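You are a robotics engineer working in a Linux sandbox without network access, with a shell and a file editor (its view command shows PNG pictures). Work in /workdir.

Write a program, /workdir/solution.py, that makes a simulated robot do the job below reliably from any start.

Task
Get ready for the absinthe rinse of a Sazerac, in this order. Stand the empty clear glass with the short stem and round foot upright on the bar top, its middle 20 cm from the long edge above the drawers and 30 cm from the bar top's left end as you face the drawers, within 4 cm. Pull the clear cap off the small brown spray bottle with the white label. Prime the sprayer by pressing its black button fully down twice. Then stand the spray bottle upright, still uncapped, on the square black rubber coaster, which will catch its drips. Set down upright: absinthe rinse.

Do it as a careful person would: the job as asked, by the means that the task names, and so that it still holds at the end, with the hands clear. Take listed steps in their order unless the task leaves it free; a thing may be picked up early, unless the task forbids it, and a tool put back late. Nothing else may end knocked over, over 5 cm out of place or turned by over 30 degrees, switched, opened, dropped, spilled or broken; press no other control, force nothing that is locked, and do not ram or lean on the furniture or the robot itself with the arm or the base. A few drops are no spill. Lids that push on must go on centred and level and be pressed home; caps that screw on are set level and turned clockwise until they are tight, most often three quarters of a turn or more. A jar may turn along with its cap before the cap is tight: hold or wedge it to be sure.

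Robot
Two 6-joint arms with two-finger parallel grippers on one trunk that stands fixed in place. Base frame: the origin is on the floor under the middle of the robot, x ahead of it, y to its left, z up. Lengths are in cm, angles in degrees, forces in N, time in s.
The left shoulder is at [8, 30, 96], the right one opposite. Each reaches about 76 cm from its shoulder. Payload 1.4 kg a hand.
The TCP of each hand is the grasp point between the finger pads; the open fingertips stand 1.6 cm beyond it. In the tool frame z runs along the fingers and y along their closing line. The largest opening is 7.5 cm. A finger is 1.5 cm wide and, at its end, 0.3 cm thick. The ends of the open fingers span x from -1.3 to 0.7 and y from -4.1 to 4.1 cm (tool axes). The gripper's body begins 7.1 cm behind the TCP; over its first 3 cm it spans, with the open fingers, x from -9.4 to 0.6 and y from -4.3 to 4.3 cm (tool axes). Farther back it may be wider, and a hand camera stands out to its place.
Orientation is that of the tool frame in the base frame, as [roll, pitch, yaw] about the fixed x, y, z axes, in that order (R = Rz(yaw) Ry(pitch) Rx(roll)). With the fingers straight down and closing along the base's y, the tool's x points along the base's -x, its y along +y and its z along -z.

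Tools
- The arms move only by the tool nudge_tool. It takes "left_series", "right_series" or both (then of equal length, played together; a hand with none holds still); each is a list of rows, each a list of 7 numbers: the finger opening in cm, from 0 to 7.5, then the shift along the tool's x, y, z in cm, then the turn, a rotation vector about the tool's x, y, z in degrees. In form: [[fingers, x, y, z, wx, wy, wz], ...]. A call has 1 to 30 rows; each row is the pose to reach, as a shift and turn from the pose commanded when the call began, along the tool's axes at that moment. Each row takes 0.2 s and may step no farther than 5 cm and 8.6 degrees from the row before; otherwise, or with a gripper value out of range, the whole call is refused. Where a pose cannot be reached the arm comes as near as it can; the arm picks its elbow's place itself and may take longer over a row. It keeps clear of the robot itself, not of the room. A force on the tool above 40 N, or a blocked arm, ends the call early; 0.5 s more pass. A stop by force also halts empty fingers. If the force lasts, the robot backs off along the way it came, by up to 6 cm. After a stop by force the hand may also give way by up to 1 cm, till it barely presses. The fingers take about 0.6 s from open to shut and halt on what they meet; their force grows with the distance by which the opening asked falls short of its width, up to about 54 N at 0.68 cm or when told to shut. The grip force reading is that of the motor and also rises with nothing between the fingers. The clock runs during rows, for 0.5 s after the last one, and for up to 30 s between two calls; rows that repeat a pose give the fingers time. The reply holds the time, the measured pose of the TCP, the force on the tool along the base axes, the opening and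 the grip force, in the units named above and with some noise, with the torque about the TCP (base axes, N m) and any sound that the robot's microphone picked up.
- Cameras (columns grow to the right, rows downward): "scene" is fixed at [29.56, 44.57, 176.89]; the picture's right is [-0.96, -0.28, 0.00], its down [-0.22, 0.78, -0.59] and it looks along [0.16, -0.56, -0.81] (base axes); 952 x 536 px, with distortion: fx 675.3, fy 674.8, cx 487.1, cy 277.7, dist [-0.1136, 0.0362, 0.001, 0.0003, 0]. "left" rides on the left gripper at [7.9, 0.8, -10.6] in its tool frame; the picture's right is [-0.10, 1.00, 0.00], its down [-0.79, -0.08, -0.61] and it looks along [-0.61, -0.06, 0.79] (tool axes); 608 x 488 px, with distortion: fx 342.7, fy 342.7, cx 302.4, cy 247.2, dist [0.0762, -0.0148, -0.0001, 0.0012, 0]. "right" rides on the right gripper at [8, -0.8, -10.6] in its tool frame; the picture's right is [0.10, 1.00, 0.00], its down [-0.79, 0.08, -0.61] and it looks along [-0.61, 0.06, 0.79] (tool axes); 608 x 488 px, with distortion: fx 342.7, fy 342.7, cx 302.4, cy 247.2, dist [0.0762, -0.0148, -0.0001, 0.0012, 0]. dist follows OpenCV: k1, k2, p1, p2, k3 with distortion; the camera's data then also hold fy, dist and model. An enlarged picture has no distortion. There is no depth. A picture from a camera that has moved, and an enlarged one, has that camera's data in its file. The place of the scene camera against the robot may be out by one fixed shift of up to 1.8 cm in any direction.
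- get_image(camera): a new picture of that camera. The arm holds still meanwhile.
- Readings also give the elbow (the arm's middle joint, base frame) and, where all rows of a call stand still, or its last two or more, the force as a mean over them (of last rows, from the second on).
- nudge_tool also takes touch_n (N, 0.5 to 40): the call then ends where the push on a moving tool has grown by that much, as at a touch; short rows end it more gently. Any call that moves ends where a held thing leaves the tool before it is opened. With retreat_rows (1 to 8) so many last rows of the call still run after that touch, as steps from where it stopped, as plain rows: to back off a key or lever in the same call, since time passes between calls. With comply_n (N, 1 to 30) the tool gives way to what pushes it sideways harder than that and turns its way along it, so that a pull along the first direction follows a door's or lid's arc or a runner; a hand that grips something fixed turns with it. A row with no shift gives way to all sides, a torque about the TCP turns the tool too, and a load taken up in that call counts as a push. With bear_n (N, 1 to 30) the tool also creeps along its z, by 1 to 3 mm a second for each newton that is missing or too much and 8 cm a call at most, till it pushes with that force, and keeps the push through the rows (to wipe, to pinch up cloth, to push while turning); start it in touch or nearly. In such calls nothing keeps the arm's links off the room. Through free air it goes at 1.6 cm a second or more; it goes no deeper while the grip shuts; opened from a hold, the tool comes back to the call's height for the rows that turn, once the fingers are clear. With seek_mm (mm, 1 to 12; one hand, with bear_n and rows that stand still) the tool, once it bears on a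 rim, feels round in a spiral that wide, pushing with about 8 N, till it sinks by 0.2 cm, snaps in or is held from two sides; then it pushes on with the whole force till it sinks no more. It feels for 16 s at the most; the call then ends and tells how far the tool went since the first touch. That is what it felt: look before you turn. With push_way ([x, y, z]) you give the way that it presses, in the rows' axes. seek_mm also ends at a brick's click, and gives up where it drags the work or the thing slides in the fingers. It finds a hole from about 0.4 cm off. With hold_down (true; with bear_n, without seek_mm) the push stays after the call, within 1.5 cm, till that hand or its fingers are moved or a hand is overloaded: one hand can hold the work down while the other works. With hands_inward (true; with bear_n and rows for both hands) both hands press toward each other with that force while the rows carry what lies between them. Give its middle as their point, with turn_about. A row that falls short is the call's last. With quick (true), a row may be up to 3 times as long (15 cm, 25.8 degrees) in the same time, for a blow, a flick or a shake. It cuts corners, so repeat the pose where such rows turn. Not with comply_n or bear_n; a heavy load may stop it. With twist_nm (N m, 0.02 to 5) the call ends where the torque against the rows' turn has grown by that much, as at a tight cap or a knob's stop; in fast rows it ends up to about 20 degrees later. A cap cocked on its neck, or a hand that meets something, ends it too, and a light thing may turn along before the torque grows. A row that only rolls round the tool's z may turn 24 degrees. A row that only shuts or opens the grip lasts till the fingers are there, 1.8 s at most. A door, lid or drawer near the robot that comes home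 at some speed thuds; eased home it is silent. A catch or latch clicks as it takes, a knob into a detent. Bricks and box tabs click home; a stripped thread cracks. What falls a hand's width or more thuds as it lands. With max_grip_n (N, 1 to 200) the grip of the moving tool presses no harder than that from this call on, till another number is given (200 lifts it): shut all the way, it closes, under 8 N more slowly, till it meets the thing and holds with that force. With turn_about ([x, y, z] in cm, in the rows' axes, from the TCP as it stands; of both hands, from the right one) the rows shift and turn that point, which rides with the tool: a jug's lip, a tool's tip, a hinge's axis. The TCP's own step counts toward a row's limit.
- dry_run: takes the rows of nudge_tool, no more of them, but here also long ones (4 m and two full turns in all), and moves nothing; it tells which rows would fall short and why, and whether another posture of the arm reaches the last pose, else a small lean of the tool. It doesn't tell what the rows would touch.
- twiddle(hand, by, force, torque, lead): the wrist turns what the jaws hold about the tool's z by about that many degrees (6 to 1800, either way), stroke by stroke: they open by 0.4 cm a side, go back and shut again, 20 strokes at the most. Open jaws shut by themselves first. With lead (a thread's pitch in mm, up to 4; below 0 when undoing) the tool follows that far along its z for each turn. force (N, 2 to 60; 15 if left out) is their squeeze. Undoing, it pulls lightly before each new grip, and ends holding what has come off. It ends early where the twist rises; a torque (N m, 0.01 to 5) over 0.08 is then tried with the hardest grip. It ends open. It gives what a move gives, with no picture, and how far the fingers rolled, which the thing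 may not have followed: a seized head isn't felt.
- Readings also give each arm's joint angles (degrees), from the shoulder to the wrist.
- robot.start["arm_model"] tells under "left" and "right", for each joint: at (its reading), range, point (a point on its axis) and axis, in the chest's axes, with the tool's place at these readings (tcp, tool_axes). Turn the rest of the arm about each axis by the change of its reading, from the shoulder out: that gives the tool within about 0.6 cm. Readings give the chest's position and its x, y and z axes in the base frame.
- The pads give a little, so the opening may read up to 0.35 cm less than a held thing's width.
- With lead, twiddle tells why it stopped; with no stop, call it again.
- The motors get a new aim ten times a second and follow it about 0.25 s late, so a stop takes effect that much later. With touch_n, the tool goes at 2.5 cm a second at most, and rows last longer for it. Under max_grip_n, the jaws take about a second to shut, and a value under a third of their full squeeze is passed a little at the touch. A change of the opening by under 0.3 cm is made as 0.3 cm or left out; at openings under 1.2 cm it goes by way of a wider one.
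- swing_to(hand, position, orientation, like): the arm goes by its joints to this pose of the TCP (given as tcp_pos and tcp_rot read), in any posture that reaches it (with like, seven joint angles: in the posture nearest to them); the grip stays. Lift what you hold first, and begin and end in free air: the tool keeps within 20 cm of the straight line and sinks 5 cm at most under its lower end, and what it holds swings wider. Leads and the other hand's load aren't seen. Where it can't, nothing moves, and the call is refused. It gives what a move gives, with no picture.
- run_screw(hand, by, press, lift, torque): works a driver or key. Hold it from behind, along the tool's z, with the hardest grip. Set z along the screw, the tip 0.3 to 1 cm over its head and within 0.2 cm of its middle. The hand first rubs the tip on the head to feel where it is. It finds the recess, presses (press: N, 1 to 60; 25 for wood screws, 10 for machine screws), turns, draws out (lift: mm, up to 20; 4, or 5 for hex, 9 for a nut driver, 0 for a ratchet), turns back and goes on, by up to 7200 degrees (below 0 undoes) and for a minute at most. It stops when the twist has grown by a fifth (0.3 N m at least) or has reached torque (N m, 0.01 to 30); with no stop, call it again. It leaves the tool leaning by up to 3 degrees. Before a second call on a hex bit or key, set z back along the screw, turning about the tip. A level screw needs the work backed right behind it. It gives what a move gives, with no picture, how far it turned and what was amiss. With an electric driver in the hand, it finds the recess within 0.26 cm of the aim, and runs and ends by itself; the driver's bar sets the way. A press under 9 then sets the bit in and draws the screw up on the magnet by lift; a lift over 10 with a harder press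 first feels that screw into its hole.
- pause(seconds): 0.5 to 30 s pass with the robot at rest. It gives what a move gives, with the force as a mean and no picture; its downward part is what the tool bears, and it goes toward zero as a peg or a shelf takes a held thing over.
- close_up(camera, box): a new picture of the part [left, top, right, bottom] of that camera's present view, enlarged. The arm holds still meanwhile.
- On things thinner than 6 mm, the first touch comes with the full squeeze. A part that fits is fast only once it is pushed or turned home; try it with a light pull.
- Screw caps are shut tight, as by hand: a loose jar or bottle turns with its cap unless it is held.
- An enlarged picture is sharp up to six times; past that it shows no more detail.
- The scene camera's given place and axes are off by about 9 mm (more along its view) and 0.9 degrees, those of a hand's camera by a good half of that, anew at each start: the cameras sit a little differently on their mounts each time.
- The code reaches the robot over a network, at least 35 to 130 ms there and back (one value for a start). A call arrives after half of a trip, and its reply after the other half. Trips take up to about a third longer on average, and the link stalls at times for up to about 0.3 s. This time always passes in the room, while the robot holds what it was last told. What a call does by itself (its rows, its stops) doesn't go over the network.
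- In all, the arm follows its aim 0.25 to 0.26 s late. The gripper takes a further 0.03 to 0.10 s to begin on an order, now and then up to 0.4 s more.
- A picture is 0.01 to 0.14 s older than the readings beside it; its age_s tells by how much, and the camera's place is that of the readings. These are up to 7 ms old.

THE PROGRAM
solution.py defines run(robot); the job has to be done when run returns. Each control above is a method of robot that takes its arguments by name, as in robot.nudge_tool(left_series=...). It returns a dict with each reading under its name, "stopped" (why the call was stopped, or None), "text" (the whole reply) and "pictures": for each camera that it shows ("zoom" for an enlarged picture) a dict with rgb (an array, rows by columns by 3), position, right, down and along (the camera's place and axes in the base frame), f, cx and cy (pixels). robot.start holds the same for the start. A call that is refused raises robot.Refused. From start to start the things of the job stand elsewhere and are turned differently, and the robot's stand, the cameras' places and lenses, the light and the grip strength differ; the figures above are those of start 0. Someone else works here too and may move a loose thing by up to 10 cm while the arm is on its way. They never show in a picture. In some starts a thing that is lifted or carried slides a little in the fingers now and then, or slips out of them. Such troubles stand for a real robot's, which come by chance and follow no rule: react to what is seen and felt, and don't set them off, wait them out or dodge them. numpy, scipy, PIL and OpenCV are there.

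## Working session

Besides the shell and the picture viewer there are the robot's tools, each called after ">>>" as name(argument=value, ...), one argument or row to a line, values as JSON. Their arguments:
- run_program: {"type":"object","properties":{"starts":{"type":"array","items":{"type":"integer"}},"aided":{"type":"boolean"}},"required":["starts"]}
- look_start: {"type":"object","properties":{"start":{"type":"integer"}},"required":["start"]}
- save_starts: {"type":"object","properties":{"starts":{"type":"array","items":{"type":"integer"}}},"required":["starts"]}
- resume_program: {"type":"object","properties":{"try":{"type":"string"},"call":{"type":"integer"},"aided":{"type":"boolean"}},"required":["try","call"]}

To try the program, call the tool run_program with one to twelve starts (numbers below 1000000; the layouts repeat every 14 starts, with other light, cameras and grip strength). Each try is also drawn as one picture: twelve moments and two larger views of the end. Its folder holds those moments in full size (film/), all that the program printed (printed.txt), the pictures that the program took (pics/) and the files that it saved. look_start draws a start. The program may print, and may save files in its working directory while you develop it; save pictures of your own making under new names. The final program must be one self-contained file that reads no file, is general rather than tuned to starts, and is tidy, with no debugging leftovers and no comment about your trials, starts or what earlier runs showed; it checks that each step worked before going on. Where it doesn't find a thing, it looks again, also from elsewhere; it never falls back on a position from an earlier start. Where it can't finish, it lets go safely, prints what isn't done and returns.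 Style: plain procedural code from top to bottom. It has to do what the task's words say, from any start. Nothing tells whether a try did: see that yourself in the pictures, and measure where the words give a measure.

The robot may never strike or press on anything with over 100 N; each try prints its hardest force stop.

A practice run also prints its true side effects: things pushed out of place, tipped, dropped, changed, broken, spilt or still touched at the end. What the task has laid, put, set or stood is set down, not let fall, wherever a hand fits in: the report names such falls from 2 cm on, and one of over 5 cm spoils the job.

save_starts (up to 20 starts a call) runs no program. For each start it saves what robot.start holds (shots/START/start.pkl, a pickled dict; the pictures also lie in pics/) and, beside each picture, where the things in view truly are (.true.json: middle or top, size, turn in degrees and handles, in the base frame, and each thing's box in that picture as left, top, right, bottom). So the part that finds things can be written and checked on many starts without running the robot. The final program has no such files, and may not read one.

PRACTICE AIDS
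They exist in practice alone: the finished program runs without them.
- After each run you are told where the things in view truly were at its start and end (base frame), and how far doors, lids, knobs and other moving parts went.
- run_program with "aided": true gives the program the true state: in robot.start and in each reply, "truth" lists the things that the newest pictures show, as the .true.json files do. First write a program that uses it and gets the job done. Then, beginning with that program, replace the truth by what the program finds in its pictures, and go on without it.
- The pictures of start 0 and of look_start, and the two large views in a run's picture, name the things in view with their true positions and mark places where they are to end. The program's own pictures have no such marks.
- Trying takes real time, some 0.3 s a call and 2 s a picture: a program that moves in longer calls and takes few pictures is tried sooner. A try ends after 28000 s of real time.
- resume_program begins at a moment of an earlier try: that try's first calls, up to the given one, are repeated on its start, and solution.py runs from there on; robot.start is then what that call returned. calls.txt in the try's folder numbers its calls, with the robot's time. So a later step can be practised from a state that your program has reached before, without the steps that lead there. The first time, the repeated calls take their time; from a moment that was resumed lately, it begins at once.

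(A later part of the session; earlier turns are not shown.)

View /workdir/pics/a.png

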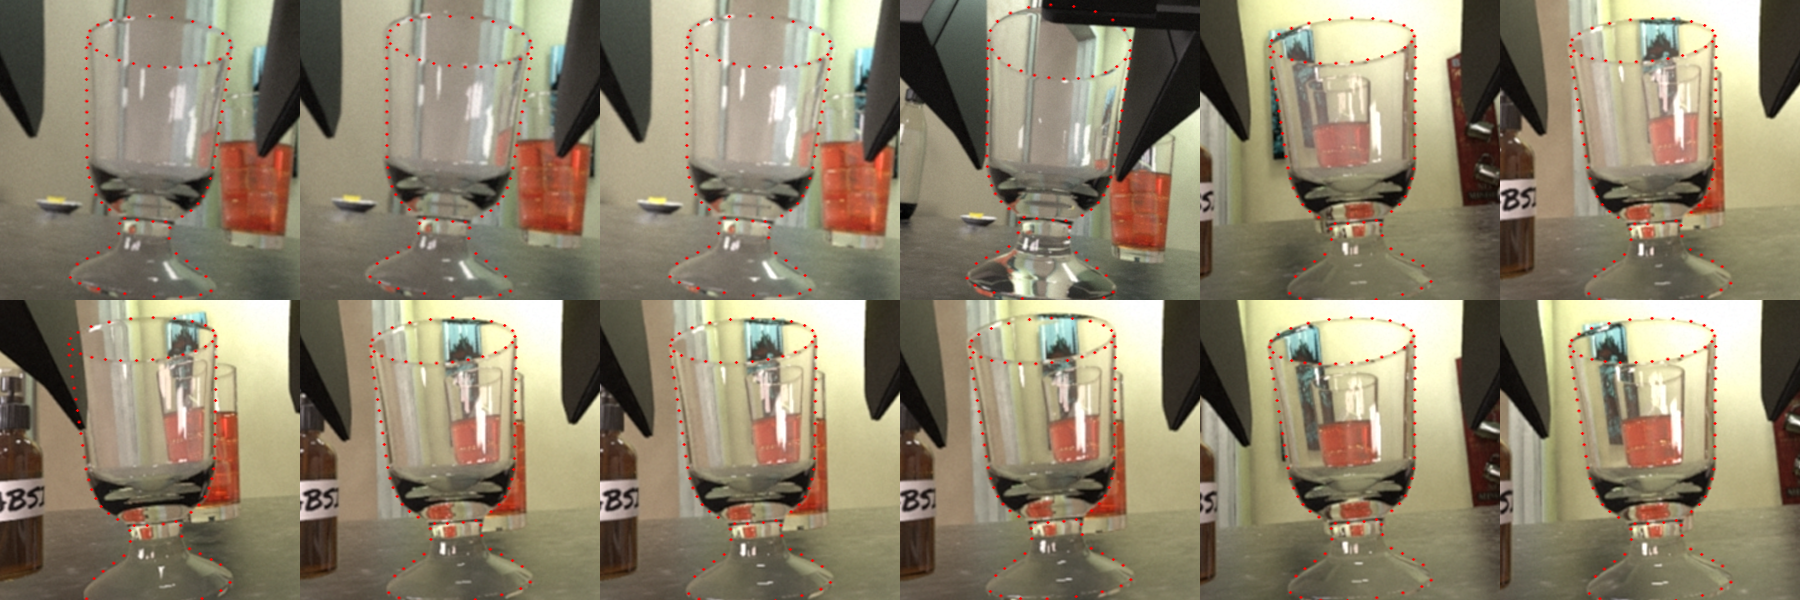

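```bash
cd /workdir && ls src dev && wc -l src/*.py && cat build.sh && cat src/00*.py src/10_base.py
```

```text
dev:
ba.py
expA.py
expB.py
expC.py
exp_common.py
explore1.py
fing.py
kin.py
off.py
rec.py
reg.py
survey0.py
t1.py
t10.py
t11.py
t12.py
t13.py
t14.py
t15.py
t16.py
t2.py
t3.py
t4.py
t5.py
t6.py
t7.py
t8.py
t9.py
tplan.py
util.py

src:
10_base.py
15_body.py
20_camera.py
30_find.py
40_plan.py
50_look.py
60_job.py
  249 src/10_base.py
   22 src/15_body.py
  236 src/20_camera.py
  130 src/30_find.py
  213 src/40_plan.py
  110 src/50_look.py
  207 src/60_job.py
 1167 total
#!/bin/bash
# usage: build.sh [final]   (dev build has the recorder appended)
if [ "$1" = final ]; then cat src/*.py > solution.py; else cat src/*.py "$@" dev/rec.py > solution.py; fi
python -c "import ast;ast.parse(open('solution.py').read())"
"""Absinthe rinse: place the glass, uncap and prime the atomiser, stand it on its coaster.

Lengths are in cm and angles in degrees, in the robot's base frame. A hand's pose is
(x, y, z, yaw, tilt): the fingers point towards `yaw`, raised by `tilt` from straight down,
and close along a level line.
"""
import cv2
import numpy as np
from scipy.optimize import least_squares
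from scipy.sparse import csgraph, csr_matrix
from scipy.spatial import cKDTree
from scipy.spatial.transform import Rotation

BAR_Z, SLAB, COASTER_HEIGHT = 93.0, 4.0, 0.4
HANDS = ('left', 'right')
OUTWARD = {'left': 1.0, 'right': -1.0}
ARM_BASE = {'left': np.array([6.0, 30.0, 96.0]), 'right': np.array([6.0, -30.0, 96.0])}
UPPER_ARM, FOREARM, WRIST_LINK, ELBOW_KINK, LEAST_BEND = 26.4, 25.23, 7.39, 13.76, 8.0
WRIST_TO_TCP = np.array([4.35, 0.0, 16.66])
FRICTION = np.array([0.15, 0.55, 0.4, 0.3, 0.3, 0.25])
STIFFNESS = np.array([80.0, 80.0, 80.0, 10.0, 10.0, 10.0])
OPEN = 7.5
UP = np.array([0.0, 0.0, 1.0])


# ---------------------------------------------------------------- kinematics

def turn(vector):
    return Rotation.from_rotvec(vector, degrees=True).as_matrix()


def heading(yaw):
    yaw = np.radians(yaw)
    return np.stack([np.cos(yaw), np.sin(yaw), 0 * yaw], -1)


def bearing(vector):
    return np.degrees(np.arctan2(vector[..., 1], vector[..., 0]))


def tool_axes(pose):
    ahead, tilt = heading(pose[..., 3]), np.radians(pose[..., 4:5])
    x = -np.cos(tilt) * ahead - np.sin(tilt) * UP
    z = np.sin(tilt) * ahead - np.cos(tilt) * UP
    return np.stack([x, np.cross(z, x), z], -1)


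def joint_angles(hand, tcp, axes, least_bend=0.0):
    """The six joint angles for a tool pose, or for the nearest one where it is too far."""
    x, y, z = axes[..., 0], axes[..., 1], axes[..., 2]
    centre = tcp - axes @ WRIST_TO_TCP - ARM_BASE[hand]
    swing = bearing(centre)
    ahead, across = heading(swing), heading(swing + 90)
    side = np.arcsin(np.clip((z * across).sum(-1), -1, 1))
    pitch = np.arctan2((z * ahead).sum(-1), z[..., 2]) % (2 * np.pi)
    out = np.hypot(centre[..., 0], centre[..., 1]) - 2.0 - WRIST_LINK * np.sin(pitch)
    high = centre[..., 2] - WRIST_LINK * np.cos(pitch)
    stretch = (out ** 2 + high ** 2 - UPPER_ARM ** 2 - FOREARM ** 2) / (2 * UPPER_ARM * FOREARM)
    bend = np.arccos(np.clip(stretch, -1, np.cos(np.radians(least_bend))))
    shoulder = np.arctan2(out, high) - np.arctan2(FOREARM * np.sin(bend), UPPER_ARM + FOREARM * np.cos(bend))
    elbow = bend + np.radians(ELBOW_KINK)
    back = -np.cos(pitch)[..., None] * ahead + np.sin(pitch)[..., None] * UP
    roll = np.arctan2((back * y).sum(-1), -(back * x).sum(-1))
    angles = [np.radians(swing), shoulder, elbow, pitch - shoulder - elbow, side, roll]
    return np.degrees(np.stack(angles, -1))


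def arm_frames(hand, angles):
    """TCP and tool axes for joint angles, and the shoulder, elbow, wrist and wrist centre."""
    ahead, across = heading(angles[..., 0]), heading(angles[..., 0] + 90)
    shoulder, elbow, wrist, side, roll = (np.radians(angles[..., k:k + 1]) for k in range(1, 6))
    pitch = shoulder + elbow + wrist
    joints = [ARM_BASE[hand] + 2.0 * ahead]
    for length, slope in ((UPPER_ARM, shoulder), (FOREARM, shoulder + elbow - np.radians(ELBOW_KINK)),
                          (WRIST_LINK, pitch)):
        link = np.sin(slope) * ahead + np.cos(slope) * UP
        joints.append(joints[-1] + length * link)
    z = np.cos(side) * link + np.sin(side) * across
    back = -np.cos(pitch) * ahead + np.sin(pitch) * UP
    x = -np.cos(roll) * back - np.sin(roll) * np.cross(z, back)
    axes = np.stack([x, np.cross(z, x), z], -1)
    return joints[-1] + axes @ WRIST_TO_TCP, axes, joints


def joint_errors(state, hand, angles):
    """By how much each joint truly stands off its reading: a steady offset and sag under gravity."""
    lever = np.sin(np.radians(np.cumsum(angles[..., 1:4], -1) - [0, ELBOW_KINK, 0]))
    torque = np.cumsum((lever * [8.5, 5.0, 1.4])[..., ::-1], -1)[..., ::-1]
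    errors = np.zeros(angles.shape) + state['offsets'][hand]
    errors[..., 1:4] += state['sag'] * (torque - [9.0, 5.5, 0.9])
    return errors


def read_pose(reply, hand):
    axes = Rotation.from_euler('xyz', reply[hand + '_tcp_rot'], degrees=True).as_matrix()
    return np.array(reply[hand + '_tcp_pos'], float), axes


def read_angles(state, hand):
    return joint_angles(hand, *read_pose(state['reply'], hand))


def true_pose(state, hand):
    angles = read_angles(state, hand)
    tcp, axes, _ = arm_frames(hand, angles + joint_errors(state, hand, angles))
    yaw = bearing(axes[:, 1]) - 90
    tilt = np.degrees(np.arctan2(axes[:, 2] @ heading(yaw), -axes[2, 2]))
    return np.array([*tcp, (yaw + 180) % 360 - 180, tilt])


def motor_angles(state, hand, poses):
    """The joint readings at which the hand truly has these poses."""
    angles = joint_angles(hand, poses[..., :3], tool_axes(poses), LEAST_BEND)
    return angles - joint_errors(state, hand, angles)


# ---------------------------------------------------------------- motion

def ask(state, control, **arguments):
    """Calls one of the robot's controls, and keeps its newest readings and what it heard."""
    reply = getattr(state['robot'], control)(**arguments)
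    state['heard'] += str(reply.get('heard', ''))
    if 'left_tcp_pos' in reply:
        state['reply'] = reply
    return reply


def lead_for(lead, change):
    """Each joint's command leads by its friction in the way that the joint is to go."""
    return np.where(change > 0, np.maximum(lead, np.minimum(lead + 10 * change, FRICTION)),
                    np.minimum(lead, np.maximum(lead + 10 * change, -FRICTION)))


def windup(hand, angles):
    """How far each joint's command must lead for the hand to press down with 1 N."""
    tcp = arm_frames(hand, angles)[0]
    drops = tcp[..., None, 2] - arm_frames(hand, angles[..., None, :] + 0.01 * np.eye(6))[0][..., 2]
    return np.degrees(drops / 100 / np.radians(0.01) / STIFFNESS)


def send(state, hand, angles, press=None):
    """Plays joint angles on one arm, a row each, while its downward force goes over to `press`."""
    press = state['press'][hand] if press is None else press
    forces = np.linspace(state['press'][hand], press, len(angles) + 1)[1:]
    state['press'][hand] = press
    commands = []
    for row, force in zip(angles, forces):
        state['lead'][hand] = lead_for(state['lead'][hand], row - state['aim'][hand])
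        state['aim'][hand] = row
        commands.append(row + state['lead'][hand] + force * windup(hand, row))
    tcps, frames, _ = arm_frames(hand, np.array(commands))
    for first in range(0, len(tcps), 30):
        origin, axes = state['command'][hand]
        shifts = (tcps[first:first + 30] - origin) @ axes
        turns = Rotation.from_matrix(axes.T @ frames[first:first + 30]).as_rotvec(degrees=True)
        rows = [[state['grip'][hand], *row] for row in np.round(np.hstack([shifts, turns]), 4).tolist()]
        reply = ask(state, 'nudge_tool', **{hand + '_series': rows})
        trouble = reply['stopped'] or next((key for key in reply if 'out of reach' in key), None)
        if trouble:
            take_stock(state, hand)
            raise InterruptedError(f'the {hand} arm stopped: {trouble}')
        state['command'][hand] = tcps[first + len(rows) - 1], frames[first + len(rows) - 1]


def take_stock(state, hand):
    """Takes the arm's command to be where the arm stands."""
    state['command'][hand] = read_pose(state['reply'], hand)
    state['aim'][hand], state['lead'][hand], state['press'][hand] = read_angles(state, hand), np.zeros(6), 0.0


def joint_path(hand, waypoints, step):
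    """Rows through joint angles that start and end gently, at most about `step` cm or 2 `step` degrees apart."""
    fine = np.vstack([np.linspace(a, b, 12, endpoint=False) for a, b in zip(waypoints, waypoints[1:])] + [waypoints[-1]])
    tcps, frames, _ = arm_frames(hand, fine)
    turns = Rotation.from_matrix(frames[:-1].transpose(0, 2, 1) @ frames[1:]).magnitude()
    sizes = np.max([np.linalg.norm(np.diff(tcps, axis=0), axis=1), np.degrees(turns) / 2,
                    np.abs(np.diff(fine, axis=0)).max(1) / 3], 0)
    along = np.append(0, np.cumsum(sizes + 1e-9))
    count = int(along[-1] / step) + 3
    speeds = np.minimum(1.0, np.minimum(np.arange(1, count + 1), np.arange(count, 0, -1)) / 3)
    marks = along[-1] * np.cumsum(speeds) / speeds.sum()
    return np.stack([np.interp(marks, along, column) for column in fine.T], 1)


def swing(state, hand, waypoints, step=3.5, press=None):
    """Moves through joint angles."""
    send(state, hand, joint_path(hand, [state['aim'][hand], *waypoints], step), press)


def move(state, hand, poses, step=1.0):
    """Moves through poses; those that follow each other are joined by straight lines."""
    poses = np.array(poses, float)
    fine = [np.linspace(a, b, 4, endpoint=False) for a, b in zip(poses, poses[1:])]
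    swing(state, hand, motor_angles(state, hand, np.vstack(fine + [poses[-1]])), step)


def settle(state, hand, tolerance=0.12):
    """The soft joints stop short of their aim: lets the command lead further until the hand is there."""
    aim = state['aim'][hand]
    for _ in range(4):
        if np.linalg.norm(arm_frames(hand, aim)[0] - read_pose(state['reply'], hand)[0]) < tolerance:
            return
        lead, error = state['lead'][hand], np.clip(aim - read_angles(state, hand), -0.6, 0.6)
        lead = np.where(error > 0, np.maximum(lead + error, lead_for(lead, error)),
                        np.minimum(lead + error, lead_for(lead, error)))
        state['lead'][hand] = np.clip(lead, -FRICTION - 0.8, FRICTION + 0.8)
        send(state, hand, [aim])


def bear(state, hand, force, rate=2.0):
    """Presses down with `force` N, or pulls up below zero, where the hand is aimed; `rate` N a row."""
    count = int(abs(force - state['press'][hand]) / rate) + 1
    send(state, hand, [state['aim'][hand]] * count, force)


def relax(state, hand):
    """Brings the command back to where the arm stands, so that the hand pushes on nothing."""
    if abs(state['press'][hand]) > 3:
        bear(state, hand, np.copysign(3, state['press'][hand]))
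    state['aim'][hand], state['lead'][hand] = read_angles(state, hand), np.zeros(6)
    send(state, hand, [state['aim'][hand]] * 2, 0.0)


def set_grip(state, hand, opening, force=30):
    state['grip'][hand] = float(opening)
    rows = [[float(opening), 0, 0, 0, 0, 0, 0]] * 3
    if ask(state, 'nudge_tool', **{hand + '_series': rows}, max_grip_n=force)['stopped']:
        take_stock(state, hand)
    return grip_width(state, hand)


def grip_width(state, hand):
    return state['reply'][hand + '_grip_width']


def polar_pose(hand, swing, reach, z, tilt, skew=0.0):
    """A pose given from the arm's base; `swing` and `skew` count outward, away from the other arm."""
    swing, skew = OUTWARD[hand] * swing, OUTWARD[hand] * skew
    return np.array([*(ARM_BASE[hand] + reach * heading(swing))[:2], z, swing + skew, tilt])


def new_state(robot):
    state = {'robot': robot, 'reply': robot.start, 'grip': dict.fromkeys(HANDS, OPEN), 'sag': np.zeros(3),
             'offsets': {hand: np.zeros(6) for hand in HANDS}, 'scene_error': np.zeros(7), 'mount': {},
             'mount_error': {hand: np.zeros(3) for hand in HANDS}, 'matched': [], 'command': {}, 'aim': {}, 'lead': {},
             'press': {}, 'heard': '', 'at': {}, 'presses': 0}
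    for hand in HANDS:
        take_stock(state, hand)
    return statecat: 'src/00*.py': No such file or directory
```

```bash
cd /workdir && cat src/15_body.py src/20_camera.py src/30_find.py
```

```text
# ---------------------------------------------------------------- the robot's body

FINGER_BALLS = np.array([(-0.1, 0.1, 0.8, 0.9), (-0.7, 0.3, -1.2, 1.5), (-1.0, 1.2, -3.6, 1.9),
                         (-4.0, 1.4, -4.3, 1.9), (-7.4, 1.4, -4.8, 2.0)])
PALM_BALLS = np.array([(-1.8, 2.3, -7.6, 2.8), (-1.8, -2.3, -7.6, 2.8), (-6.8, 2.3, -7.6, 2.8),
                       (-6.8, -2.3, -7.6, 2.8), (-4.35, 0, -12, 3.5), (-9.5, 0, -16.7, 3.8)])
CAMERA_BALLS = np.array([(1.0, 0, -12.2, 1.3), (3.6, 0, -12.2, 1.3), (6.2, 0, -12.2, 1.3), (9.1, 0, -12.2, 1.9)])


def body(hand, angles, opening=OPEN):
    """Centres and radii of balls that cover an arm with its hand."""
    tcp, axes, (shoulder, elbow, wrist, centre) = arm_frames(hand, angles)
    slope = np.radians(angles[..., 1:2] + angles[..., 2:3])
    knee = wrist - 24.5 * (np.sin(slope) * heading(angles[..., 0]) + np.cos(slope) * UP)
    finger = FINGER_BALLS + [0, opening / 2, 0, 0]
    balls = np.vstack([finger, finger * [1, -1, 1, 1], PALM_BALLS, CAMERA_BALLS])
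    links = [np.linspace(a, b, count, endpoint=False, axis=-2)
             for a, b, count in ((centre, wrist, 2), (wrist, knee, 6), (knee, elbow, 1), (elbow, shoulder, 5))]
    centres = np.concatenate([tcp[..., None, :] + balls[:, :3] @ axes.swapaxes(-1, -2), *links], -2)
    return centres, np.append(balls[:, 3], [3.8] * 14)


# ---------------------------------------------------------------- pictures

def as_view(picture):
    """A picture without distortion, with its lens matrix and its camera's stated place and axes."""
    lens = np.array([[picture['f'], 0, picture['cx']], [0, picture.get('fy', picture['f']), picture['cy']], [0, 0, 1]])
    rgb = np.ascontiguousarray(picture['rgb'])
    if 'dist' in picture:
        maps = cv2.initUndistortRectifyMap(lens, np.asarray(picture['dist'], float), None, lens,
                                           rgb.shape[1::-1], cv2.CV_32FC1)
        rgb = cv2.remap(rgb, *maps, cv2.INTER_CUBIC, borderMode=cv2.BORDER_REPLICATE)
    axes = Rotation.from_matrix(np.stack([picture['right'], picture['down'], picture['along']], 1)).as_matrix()
    return {'rgb': rgb, 'lens': lens, 'axes': axes, 'place': np.array(picture['position'], float)}


def project(view, points):
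    seen = (points - view['place']) @ (view['lens'] @ view['axes'].T).T
    return seen[..., :2] / np.maximum(seen[..., 2:], 1e-3)


def on_bar(view, pixels):
    """Where the rays through these pixels meet the plane of the bar top."""
    rays = (pixels - view['lens'][:2, 2]) / np.diag(view['lens'])[:2] @ view['axes'][:, :2].T + view['axes'][:, 2]
    return view['place'] + rays * (BAR_Z - view['place'][2]) / np.minimum(rays[..., 2:], -1e-3)


def bar_to_pixels(view):
    return view['lens'] @ view['axes'].T @ np.column_stack([np.eye(3)[:, :2], BAR_Z * UP - view['place']])


def sample(image, pixels, outside=0.0):
    pixels = np.clip(pixels, -1e4, 1e4).astype(np.float32)
    flat = pixels.reshape(-1, pixels.shape[-2], 2)
    parts = [cv2.remap(image, flat[k:k + 30000], None, cv2.INTER_LINEAR, borderValue=(outside,) * 4)
             for k in range(0, len(flat), 30000)]
    return np.concatenate(parts).reshape(pixels.shape[:-1] + image.shape[2:])


def blur(image, sigma):
    return cv2.GaussianBlur(image, (0, 0), sigma)


def edge_field(rgb, sigma, floor=0.02):
    """Edge direction at each pixel as a doubled angle, its length near 1 on the crest of any clear edge."""
    level = blur(np.log(rgb.astype(np.float32) + 20), sigma)
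    gx, gy = (cv2.Sobel(level, cv2.CV_32F, *order, scale=sigma / 8) for order in ((1, 0), (0, 1)))
    tensor = blur(np.stack([(gx * gx - gy * gy).mean(2), (2 * gx * gy).mean(2), (gx * gx + gy * gy).mean(2)], 2),
                  0.7 * sigma)
    crest = cv2.dilate(tensor[..., 2], np.ones((2 * int(1.5 * sigma + 1) + 1,) * 2, np.uint8))
    return tensor[..., :2] / (crest[..., None] + floor ** 2)


def edge_support(view, field, points, tangents):
    """For each point of an outline: 1 where an edge runs along it, -1 across it, 0 without one."""
    pixels = project(view, points)
    along = project(view, points + 0.05 * tangents) - pixels
    dx, dy = along[..., 0], along[..., 1]
    found = sample(field, pixels)
    return (found[..., 0] * (dy * dy - dx * dx) - found[..., 1] * 2 * dx * dy) / (dx * dx + dy * dy + 1e-9)


def grid(centre, halves, steps):
    spans = [middle + step * np.arange(-round(half / step), round(half / step) + 1)
             for middle, half, step in zip(centre, halves, steps)]
    return np.stack(np.meshgrid(*spans, indexing='ij'), -1).reshape(-1, len(spans))


def enlarged(state, box):
    return as_view(ask(state, 'close_up', camera='scene', box=box)['pictures']['zoom'])


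def scene_mosaic(state):
    """The scene camera's whole view at twice its sharpness, from four enlarged pictures."""
    height, width = state['robot'].start['pictures']['scene']['rgb'].shape[:2]
    wide, high = int(0.525 * width), int(0.525 * height)
    tiles = [enlarged(state, [left, top, left + wide, top + high])
             for left in (0, width - wide) for top in (0, height - high)]
    f = max(tile['lens'][0, 0] for tile in tiles)
    corners = np.vstack([(np.array([(0, 0), tile['rgb'].shape[1::-1]]) - tile['lens'][:2, 2]) * f / tile['lens'][0, 0]
                         for tile in tiles])
    lens = np.array([[f, 0, -corners[:, 0].min()], [0, f, -corners[:, 1].min()], [0, 0, 1]])
    rgb = np.zeros((int(np.ptp(corners[:, 1])), int(np.ptp(corners[:, 0])), 3), np.uint8)
    for border in (cv2.BORDER_REPLICATE, cv2.BORDER_TRANSPARENT):
        for tile in tiles:
            cv2.warpAffine(tile['rgb'], (lens @ np.linalg.inv(tile['lens']))[:2], rgb.shape[1::-1], rgb,
                           cv2.INTER_LINEAR, border)
    state['scene_stated'] = tiles[0]['place'], tiles[0]['axes']
    return corrected_scene(state, {'rgb': rgb, 'lens': lens})


def corrected_scene(state, view):
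    """The scene camera's view placed by the calibration: its own error, and the trunk's turn."""
    error, (place, axes) = state['scene_error'], state['scene_stated']
    trunk = turn(error[6] * UP)
    return dict(view, axes=trunk @ turn(error[:3]) @ axes, place=trunk @ (place + error[3:6]))


def scene_view(state, places, margin):
    """A new picture from the scene camera, enlarged to these places with `margin` cm around them."""
    whole = corrected_scene(state, as_view(state['robot'].start['pictures']['scene']))
    corners = np.array(places)[:, None] + grid((0, 0, 6), (margin, margin, 6), (margin, margin, 6))
    pixels, size = project(whole, corners.reshape(-1, 3)), np.array(whole['rgb'].shape[1::-1])
    half = min((np.ptp(pixels, axis=0) / size).max(), 1) * size / 2
    middle = np.clip((pixels.min(0) + pixels.max(0)) / 2, half, size - half)
    return corrected_scene(state, enlarged(state, [int(side) for side in (*middle - half, *middle + half)]))


def hand_view(state, hand):
    """A new picture from a hand, placed by the calibration as it stands."""
    view = as_view(ask(state, 'get_image', camera=hand)['pictures'][hand])
    tcp, axes = read_pose(state['reply'], hand)
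    if hand not in state['mount']:
        state['mount'][hand] = (view['place'] - tcp) @ axes, axes.T @ view['axes']
    return placed(state, dict(view, hand=hand, angles=joint_angles(hand, tcp, axes)))


def placed(state, view, play=0.0):
    hand = view['hand']
    tcp, axes, _ = arm_frames(hand, view['angles'] + joint_errors(state, hand, view['angles']) + play)
    place, mount_axes = state['mount'][hand]
    twist = turn(state['mount_error'][hand])
    return dict(view, tcp=tcp, tool=axes, axes=axes @ twist @ mount_axes,
                place=tcp + axes @ (FINGERTIPS + twist @ (place - FINGERTIPS)))


# ---------------------------------------------------------------- calibration

FINGERTIPS = np.array([0.6, 0.0, 1.6])
FINGER_EDGES = np.array([[[0.6, 0.0, 1.6], [-0.88, 0.0, 1.6]], [[-0.88, 0.0, 1.6], [-4.3, 0.0, -3.58]],
                         [[0.7, 0.13, 1.6], [0.7, 0.63, -1.24]], [[0.7, 0.63, -1.24], [0.7, 1.58, -3.5]]])


def fit_mount(state, hand, views):
    """Finds where the camera sits on its hand from the outline of the open fingers."""
    share = np.linspace(0.1, 0.9, 10)[:, None, None]
    spans = FINGER_EDGES[:, 1] - FINGER_EDGES[:, 0]
    points = (FINGER_EDGES[:, 0] + share * spans).reshape(-1, 3) + [0, OPEN / 2 + 0.06, 0]
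    tangents = np.tile(spans / np.linalg.norm(spans, axis=1, keepdims=True), (len(share), 1))
    points, tangents = (np.vstack([part, part * [1, -1, 1]]) for part in (points, tangents))
    place, axes = state['mount'][hand]
    view = {'lens': views[0]['lens'], 'place': place, 'axes': axes}
    shift = np.zeros(3)
    for sigma, floor, halves, steps in ((2.0, 0.02, (1.5, 1.5, 2.4), (0.1, 0.1, 0.2)),
                                        (0.8, 0.08, (0.16, 0.16, 0.4), (0.02, 0.02, 0.04))):
        field = np.mean([edge_field(each['rgb'], sigma, floor) for each in views], 0)
        shifts = shift + grid(np.zeros(3), halves, steps) @ axes.T
        shift = shifts[edge_support(view, field, points - shifts[:, None], tangents).mean(1).argmax()]
    state['mount'][hand] = place + shift, axes


def speckle(grey, fine, coarse):
    detail = blur(grey, fine) - blur(grey, coarse)
    return detail / np.sqrt(blur(detail * detail, 2 * coarse) + 1e-4)


def log_grey(rgb):
    return np.log(cv2.cvtColor(rgb, cv2.COLOR_RGB2GRAY).astype(np.float32) + 15)


def match_patches(scene, view, radius, fine, half_w, half_h):
    """Pairs of pixels (hand picture, scene picture) that show the same patch of the stone."""
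    grey = log_grey(view['rgb'])
    height, width = grey.shape
    to_scene = bar_to_pixels(scene) @ np.linalg.inv(bar_to_pixels(view))
    size = (width + 2 * radius, height + 2 * radius)
    stretched = to_scene @ np.array([[1, 0, -radius], [0, 1 / 3, -radius - 1 / 3], [0, 0, 1]])
    expected = cv2.warpPerspective(log_grey(scene['rgb']), stretched, (size[0], 3 * size[1]),
                                   flags=cv2.INTER_LINEAR | cv2.WARP_INVERSE_MAP, borderMode=cv2.BORDER_REPLICATE)
    expected = speckle(cv2.resize(expected, size, interpolation=cv2.INTER_AREA), fine, 5 * fine)
    seen = speckle(grey, fine, 5 * fine)
    centres = np.mgrid[half_w + 12:width - half_w - 12:26, half_h + 10:height - half_h:22].reshape(2, -1).T
    pairs = []
    for u, v in centres[np.linalg.norm(on_bar(view, centres) - view['place'], axis=1) < 65]:
        scores = cv2.matchTemplate(expected[v - half_h:v + half_h + 2 * radius, u - half_w:u + half_w + 2 * radius],
                                   seen[v - half_h:v + half_h, u - half_w:u + half_w], cv2.TM_CCOEFF_NORMED)
        _, best, _, (i, j) = cv2.minMaxLoc(scores)
        if best > 0.35 and 0 < i < 2 * radius and 0 < j < 2 * radius:
            di, dj = ((a - c) / (2 * (a - 2 * b + c) - 1e-9) for a, b, c in (scores[j, i - 1:i + 2], scores[j - 1:j + 2, i]))
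            there = to_scene @ [u + i + di - radius, v + j + dj - radius, 1]
            pairs.append([u, v, *there[:2] / there[2]])
    return np.array(pairs).reshape(-1, 4)


def match_stone(scene, view):
    """Matches the bar top's speckle between a hand picture and the scene, coarse to fine."""
    for radius, fine, half_w, half_h, tolerance in ((80, 2.0, 32, 22, 6.0), (20, 1.5, 24, 16, 3.0),
                                                    (6, 1.2, 24, 16, 1.5)):
        pairs = match_patches(scene, view, radius, fine, half_w, half_h)
        if len(pairs) < 15:
            return None
        points = on_bar(scene, pairs[:, 2:])
        agree = cv2.findHomography(points[:, :2], pairs[:, :2], cv2.RANSAC, tolerance, maxIters=4000)[1].ravel() > 0
        if agree.sum() < 15:
            return None
        pairs, points = pairs[agree], points[agree]

        def shifted(change, view=view):
            return dict(view, axes=turn(change[:3]) @ view['axes'], place=view['place'] + change[3:])

        view = shifted(least_squares(lambda change: np.append(project(shifted(change), points) - pairs[:, :2],
                                                              0.2 * change), np.zeros(6), loss='soft_l1').x)
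    return pairs[np.linspace(0, len(pairs) - 1, min(len(pairs), 60)).astype(int)] if len(pairs) >= 30 else None


def calibrate(state):
    """Fits the scene camera's place and the arms' joint offsets to all matched hand pictures."""
    views = state['matched']
    shared = [0.6] * 3 + [1.5] * 3 + [2.5] + [0.06, 0.15, 0.5] + ([2.0] * 6 + [0.35] * 3) * 2
    count, spread = len(shared), np.array(shared + [0.25, 0.1, 0.1, 0.15, 0.2, 0.25] * len(views))

    def adopt(values):
        state['scene_error'], state['sag'] = values[:7], values[7:10]
        for hand, own in zip(HANDS, values[10:count].reshape(2, 9)):
            state['offsets'][hand], state['mount_error'][hand] = own[:6], own[6:]
        state['scene'] = corrected_scene(state, state['scene'])

    def misfit(values):
        adopt(values)
        plays = values[count:].reshape(-1, 6)
        return np.concatenate([(project(placed(state, view, play), on_bar(state['scene'], view['pairs'][:, 2:]))
                                - view['pairs'][:, :2]).ravel() for view, play in zip(views, plays)])

    values = np.zeros(len(spread))
    owner = np.repeat(np.arange(len(views)), [2 * len(view['pairs']) for view in views])
    for _ in range(5):
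        errors = misfit(values)
        slopes = np.zeros((len(errors), len(values)))
        for k in range(count + 6):
            nudged = values.copy()
            nudged[k if k < count else slice(k, None, 6)] += 0.01
            slopes[np.arange(len(errors)), k if k < count else k + 6 * owner] = (misfit(nudged) - errors) / 0.01
        weights = 1 / np.hypot(1, errors / (3 * np.median(np.abs(errors)) + 0.3))
        values = values - np.linalg.solve(slopes.T @ (slopes * weights[:, None]) + np.diag(spread ** -2),
                                          slopes.T @ (errors * weights) + values / spread ** 2)
    return np.median(np.abs(misfit(values)))


# ---------------------------------------------------------------- finding things

def wall(*profile):
    """Points up both sides of a round thing's outline: radius, height, slope, and 1 or -1 for the side."""
    rows = []
    for (r0, z0), (r1, z1) in zip(profile, profile[1:]):
        count = max(1, round(np.hypot(r1 - r0, z1 - z0) / 0.55))
        rows += [(r0 + share * (r1 - r0), z0 + share * (z1 - z0), (r1 - r0) / (z1 - z0), side)
                 for share in (np.arange(count) + 0.5) / count for side in (1, -1)]
    return rows


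def ring(radius, height, half_arc, count):
    """Points on a level circle: radius, height, angle from the viewer's side, and 0."""
    return [(radius, height, half_arc * (2 * (k + 0.5) / count - 1), 0) for k in range(count)]


def flanks(radius, heights):
    return [(radius, height, angle, 0) for height in heights for angle in (-90, 90)]


BROWN, LIGHT = 0, 1
SHAPES = {
    'glass': {
        'edges': wall((3.08, 5.2), (3.75, 11.2)) + ring(3.72, 11.48, 180, 32) + ring(3.38, 0.2, 110, 12)
        + ring(2.75, 5.1, 70, 6),
        'contrasts': [(LIGHT, 0.15, flanks(2.4, (6, 7.5, 9, 10.5)), flanks(4.6, (6, 7.5, 9, 10.5)))]},
    'glass from the side': {
        'edges': wall((3.3, 0.2), (2.4, 0.8), (1.35, 1.4)) + wall((1.2, 1.7), (1.2, 2.65))
        + wall((1.55, 2.85), (2.35, 3.45), (2.8, 4.2), (3.05, 5.1), (3.75, 11.2)) + ring(3.72, 11.5, 180, 24)
        + ring(3.3, 0.0, 80, 8) + ring(1.2, 2.7, 70, 4),
        'contrasts': [(LIGHT, 0.25, flanks(2.6, (5.7, 5.9)), flanks(2.6, (4.7,)) + flanks(2.0, (3.6,)))]},
    'bottle': {
        'edges': wall((1.92, 0.5), (1.93, 6.9), (1.72, 7.4), (1.15, 8.0)) + wall((1.14, 8.5), (1.14, 9.95))
        + ring(1.96, 3.15, 80, 8) + ring(1.96, 5.38, 80, 8) + ring(1.12, 8.4, 70, 5) + ring(1.08, 10.05, 70, 5)
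        + ring(1.82, 0.02, 60, 4),
        'contrasts': [(BROWN, 0.15, flanks(1.1, (1.2, 2.2, 6.3, 7.0)), flanks(2.8, (1.2, 2.2, 6.3, 7.0))),
                      (BROWN, 0.1, ring(1.9, 7.0, 50, 3), ring(1.1, 9.2, 50, 3)),
                      (LIGHT, 0.3, ring(2.0, 3.6, 85, 6) + ring(2.0, 4.95, 85, 6),
                       ring(1.9, 2.5, 85, 6) + ring(1.9, 6.0, 85, 6))]},
    'cap': {'edges': wall((1.0, 0.15), (1.0, 2.15)) + ring(0.95, 2.2, 180, 8), 'contrasts': []}}


def outline(view, rows, bases):
    """Points and tangents of a round thing as the view would see it, standing at each of `bases`."""
    radius, height, slope, side = np.array(rows).T
    to_camera = (view['place'] - bases)[:, None]
    grazing = (radius - slope * (height - to_camera[..., 2])) / np.hypot(to_camera[..., 0], to_camera[..., 1])
    angle = np.where(side == 0, slope, side * np.degrees(np.arccos(np.clip(grazing, -1, 1))))
    out = heading(bearing(to_camera) + angle)
    tangents = np.where((side == 0)[:, None], out[..., [1, 0, 2]] * [-1, 1, 0], slope[:, None] * out + UP)
    return bases[:, None] + radius[:, None] * out + height[:, None] * UP, tangents


def fields(view, blur_cm, near):
    """Edge and colour fields of a view, smoothed over about `blur_cm` for things at `near`."""
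    sigma = np.clip(blur_cm * view['lens'][0, 0] / np.linalg.norm(near - view['place']), 0.7, 5.0)
    level = np.log(blur(view['rgb'].astype(np.float32), sigma + 0.5) + 10)
    return edge_field(view['rgb'], sigma), np.stack([level[..., 0] - level[..., 2], level.mean(2)], 2)


def likeness(view, field, name, bases):
    """How well the picture fits the thing standing at each of `bases`."""
    edges, colours = field
    score = edge_support(view, edges, *outline(view, SHAPES[name]['edges'], bases)).mean(1)
    for channel, weight, *probes in SHAPES[name]['contrasts']:
        more, less = (sample(colours, project(view, outline(view, rows, bases)[0]), np.nan)[..., channel]
                      for rows in probes)
        score += weight * np.clip(np.nan_to_num(more - less) / 0.3, -1, 1).mean(1)
    return score


def search(views, name, centre, halves):
    """The best place for a round thing within `halves` of `centre`, and how well it fits there."""
    best = np.asarray(centre, float)
    for step, blur_cm in ((0.4, 0.22), (0.12, 0.08), (0.03, 0.04)):
        bases = grid(best, halves, [step] * 3)
        scores = np.mean([likeness(view, fields(view, blur_cm, best), name, bases) for view in views], 0)
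        best, halves = bases[scores.argmax()], np.minimum(halves, 2 * step)
    return best, scores.max()


def search_coaster(view, centre, halves):
    """Finds the coaster by its thin light ring on an otherwise plain face."""
    spans = [middle + np.arange(-half - 4.5, half + 4.5, 0.1) for middle, half in zip(centre[:2], halves)]
    points = np.stack(np.meshgrid(*spans, [BAR_Z + COASTER_HEIGHT], indexing='ij'), -1)[:, :, 0]
    grey = sample(blur(log_grey(view['rgb']), 0.6), project(view, points), np.nan)
    detail = np.nan_to_num(np.clip(blur(grey, 1.0) - blur(grey, 3.0), -0.04, 0.04))
    radius = np.hypot(*np.mgrid[-43:44, -43:44]).astype(np.float32) / 10
    disc, line = (radius < 4.2).astype(np.float32), np.exp(-((radius - 3.7) / 0.12) ** 2)
    line = (line - blur(line, 3.0)) * disc
    energy = cv2.filter2D(detail * detail, -1, disc) + 0.003 ** 2 * disc.sum()
    scores = (cv2.filter2D(detail, -1, line / np.linalg.norm(line)) / np.sqrt(energy))[45:-45, 45:-45]
    best = np.unravel_index(scores.argmax(), scores.shape)
    return points[45:-45, 45:-45][best] - COASTER_HEIGHT * UP, scores.max()


def off_stone(view, stone):
    """For each pixel, from 0 to 1, how much browner or lighter it is than the stone at the points `stone`."""
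    colours = fields(view, 0.0, stone[0])[1]
    usual = np.nanmedian(sample(colours, project(view, stone), np.nan), 0)
    return np.clip(((colours - usual) / [0.3, 1.0]).max(2) * 2 - 1, 0, 1)


def border_support(views, starts, along, outward, length):
    """How well the slab's border, as a line from each of `starts`, parts stone from other things."""
    total = np.zeros(len(starts))
    for view in views:
        side_seen = ((view['place'] - starts) * outward).sum(1) > 0
        line = (starts - SLAB * side_seen[:, None] * UP)[:, None] + np.arange(1, length, 1.5)[:, None] * along[:, None]
        for gap in (0.25, 1.0):
            outside, inside = (sample(view['off stone'], project(view, line + way * outward[:, None]), np.nan)
                               for way in (gap, -gap))
            total += np.nansum(outside * (1 - inside) - inside * (1 - outside), 1) / 2
    return 1.5 * total


def find_corner(views, stone):
    """The bar top's front left corner, the yaw of its left end, and how many cm of each border were seen."""
    views = [dict(view, **{'off stone': off_stone(view, stone)}) for view in views]
    depth, yaw = grid((42, 0), (22, 9), (0.2, 0.3)).T
    starts = depth[:, None] * heading(yaw) + 50 * heading(yaw + 90) + BAR_Z * UP
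    front = border_support(views, starts, heading(yaw - 90), -heading(yaw), 100)
    start, yaw = starts[front.argmax()], yaw[front.argmax()]
    starts = start + np.arange(-45, 50, 0.2)[:, None] * heading(yaw + 90)
    yaws = np.full(len(starts), yaw)
    end = border_support(views, starts, heading(yaws), heading(yaws + 90), 45)
    return starts[end.argmax()], yaw, min(front.max(), end.max())
```

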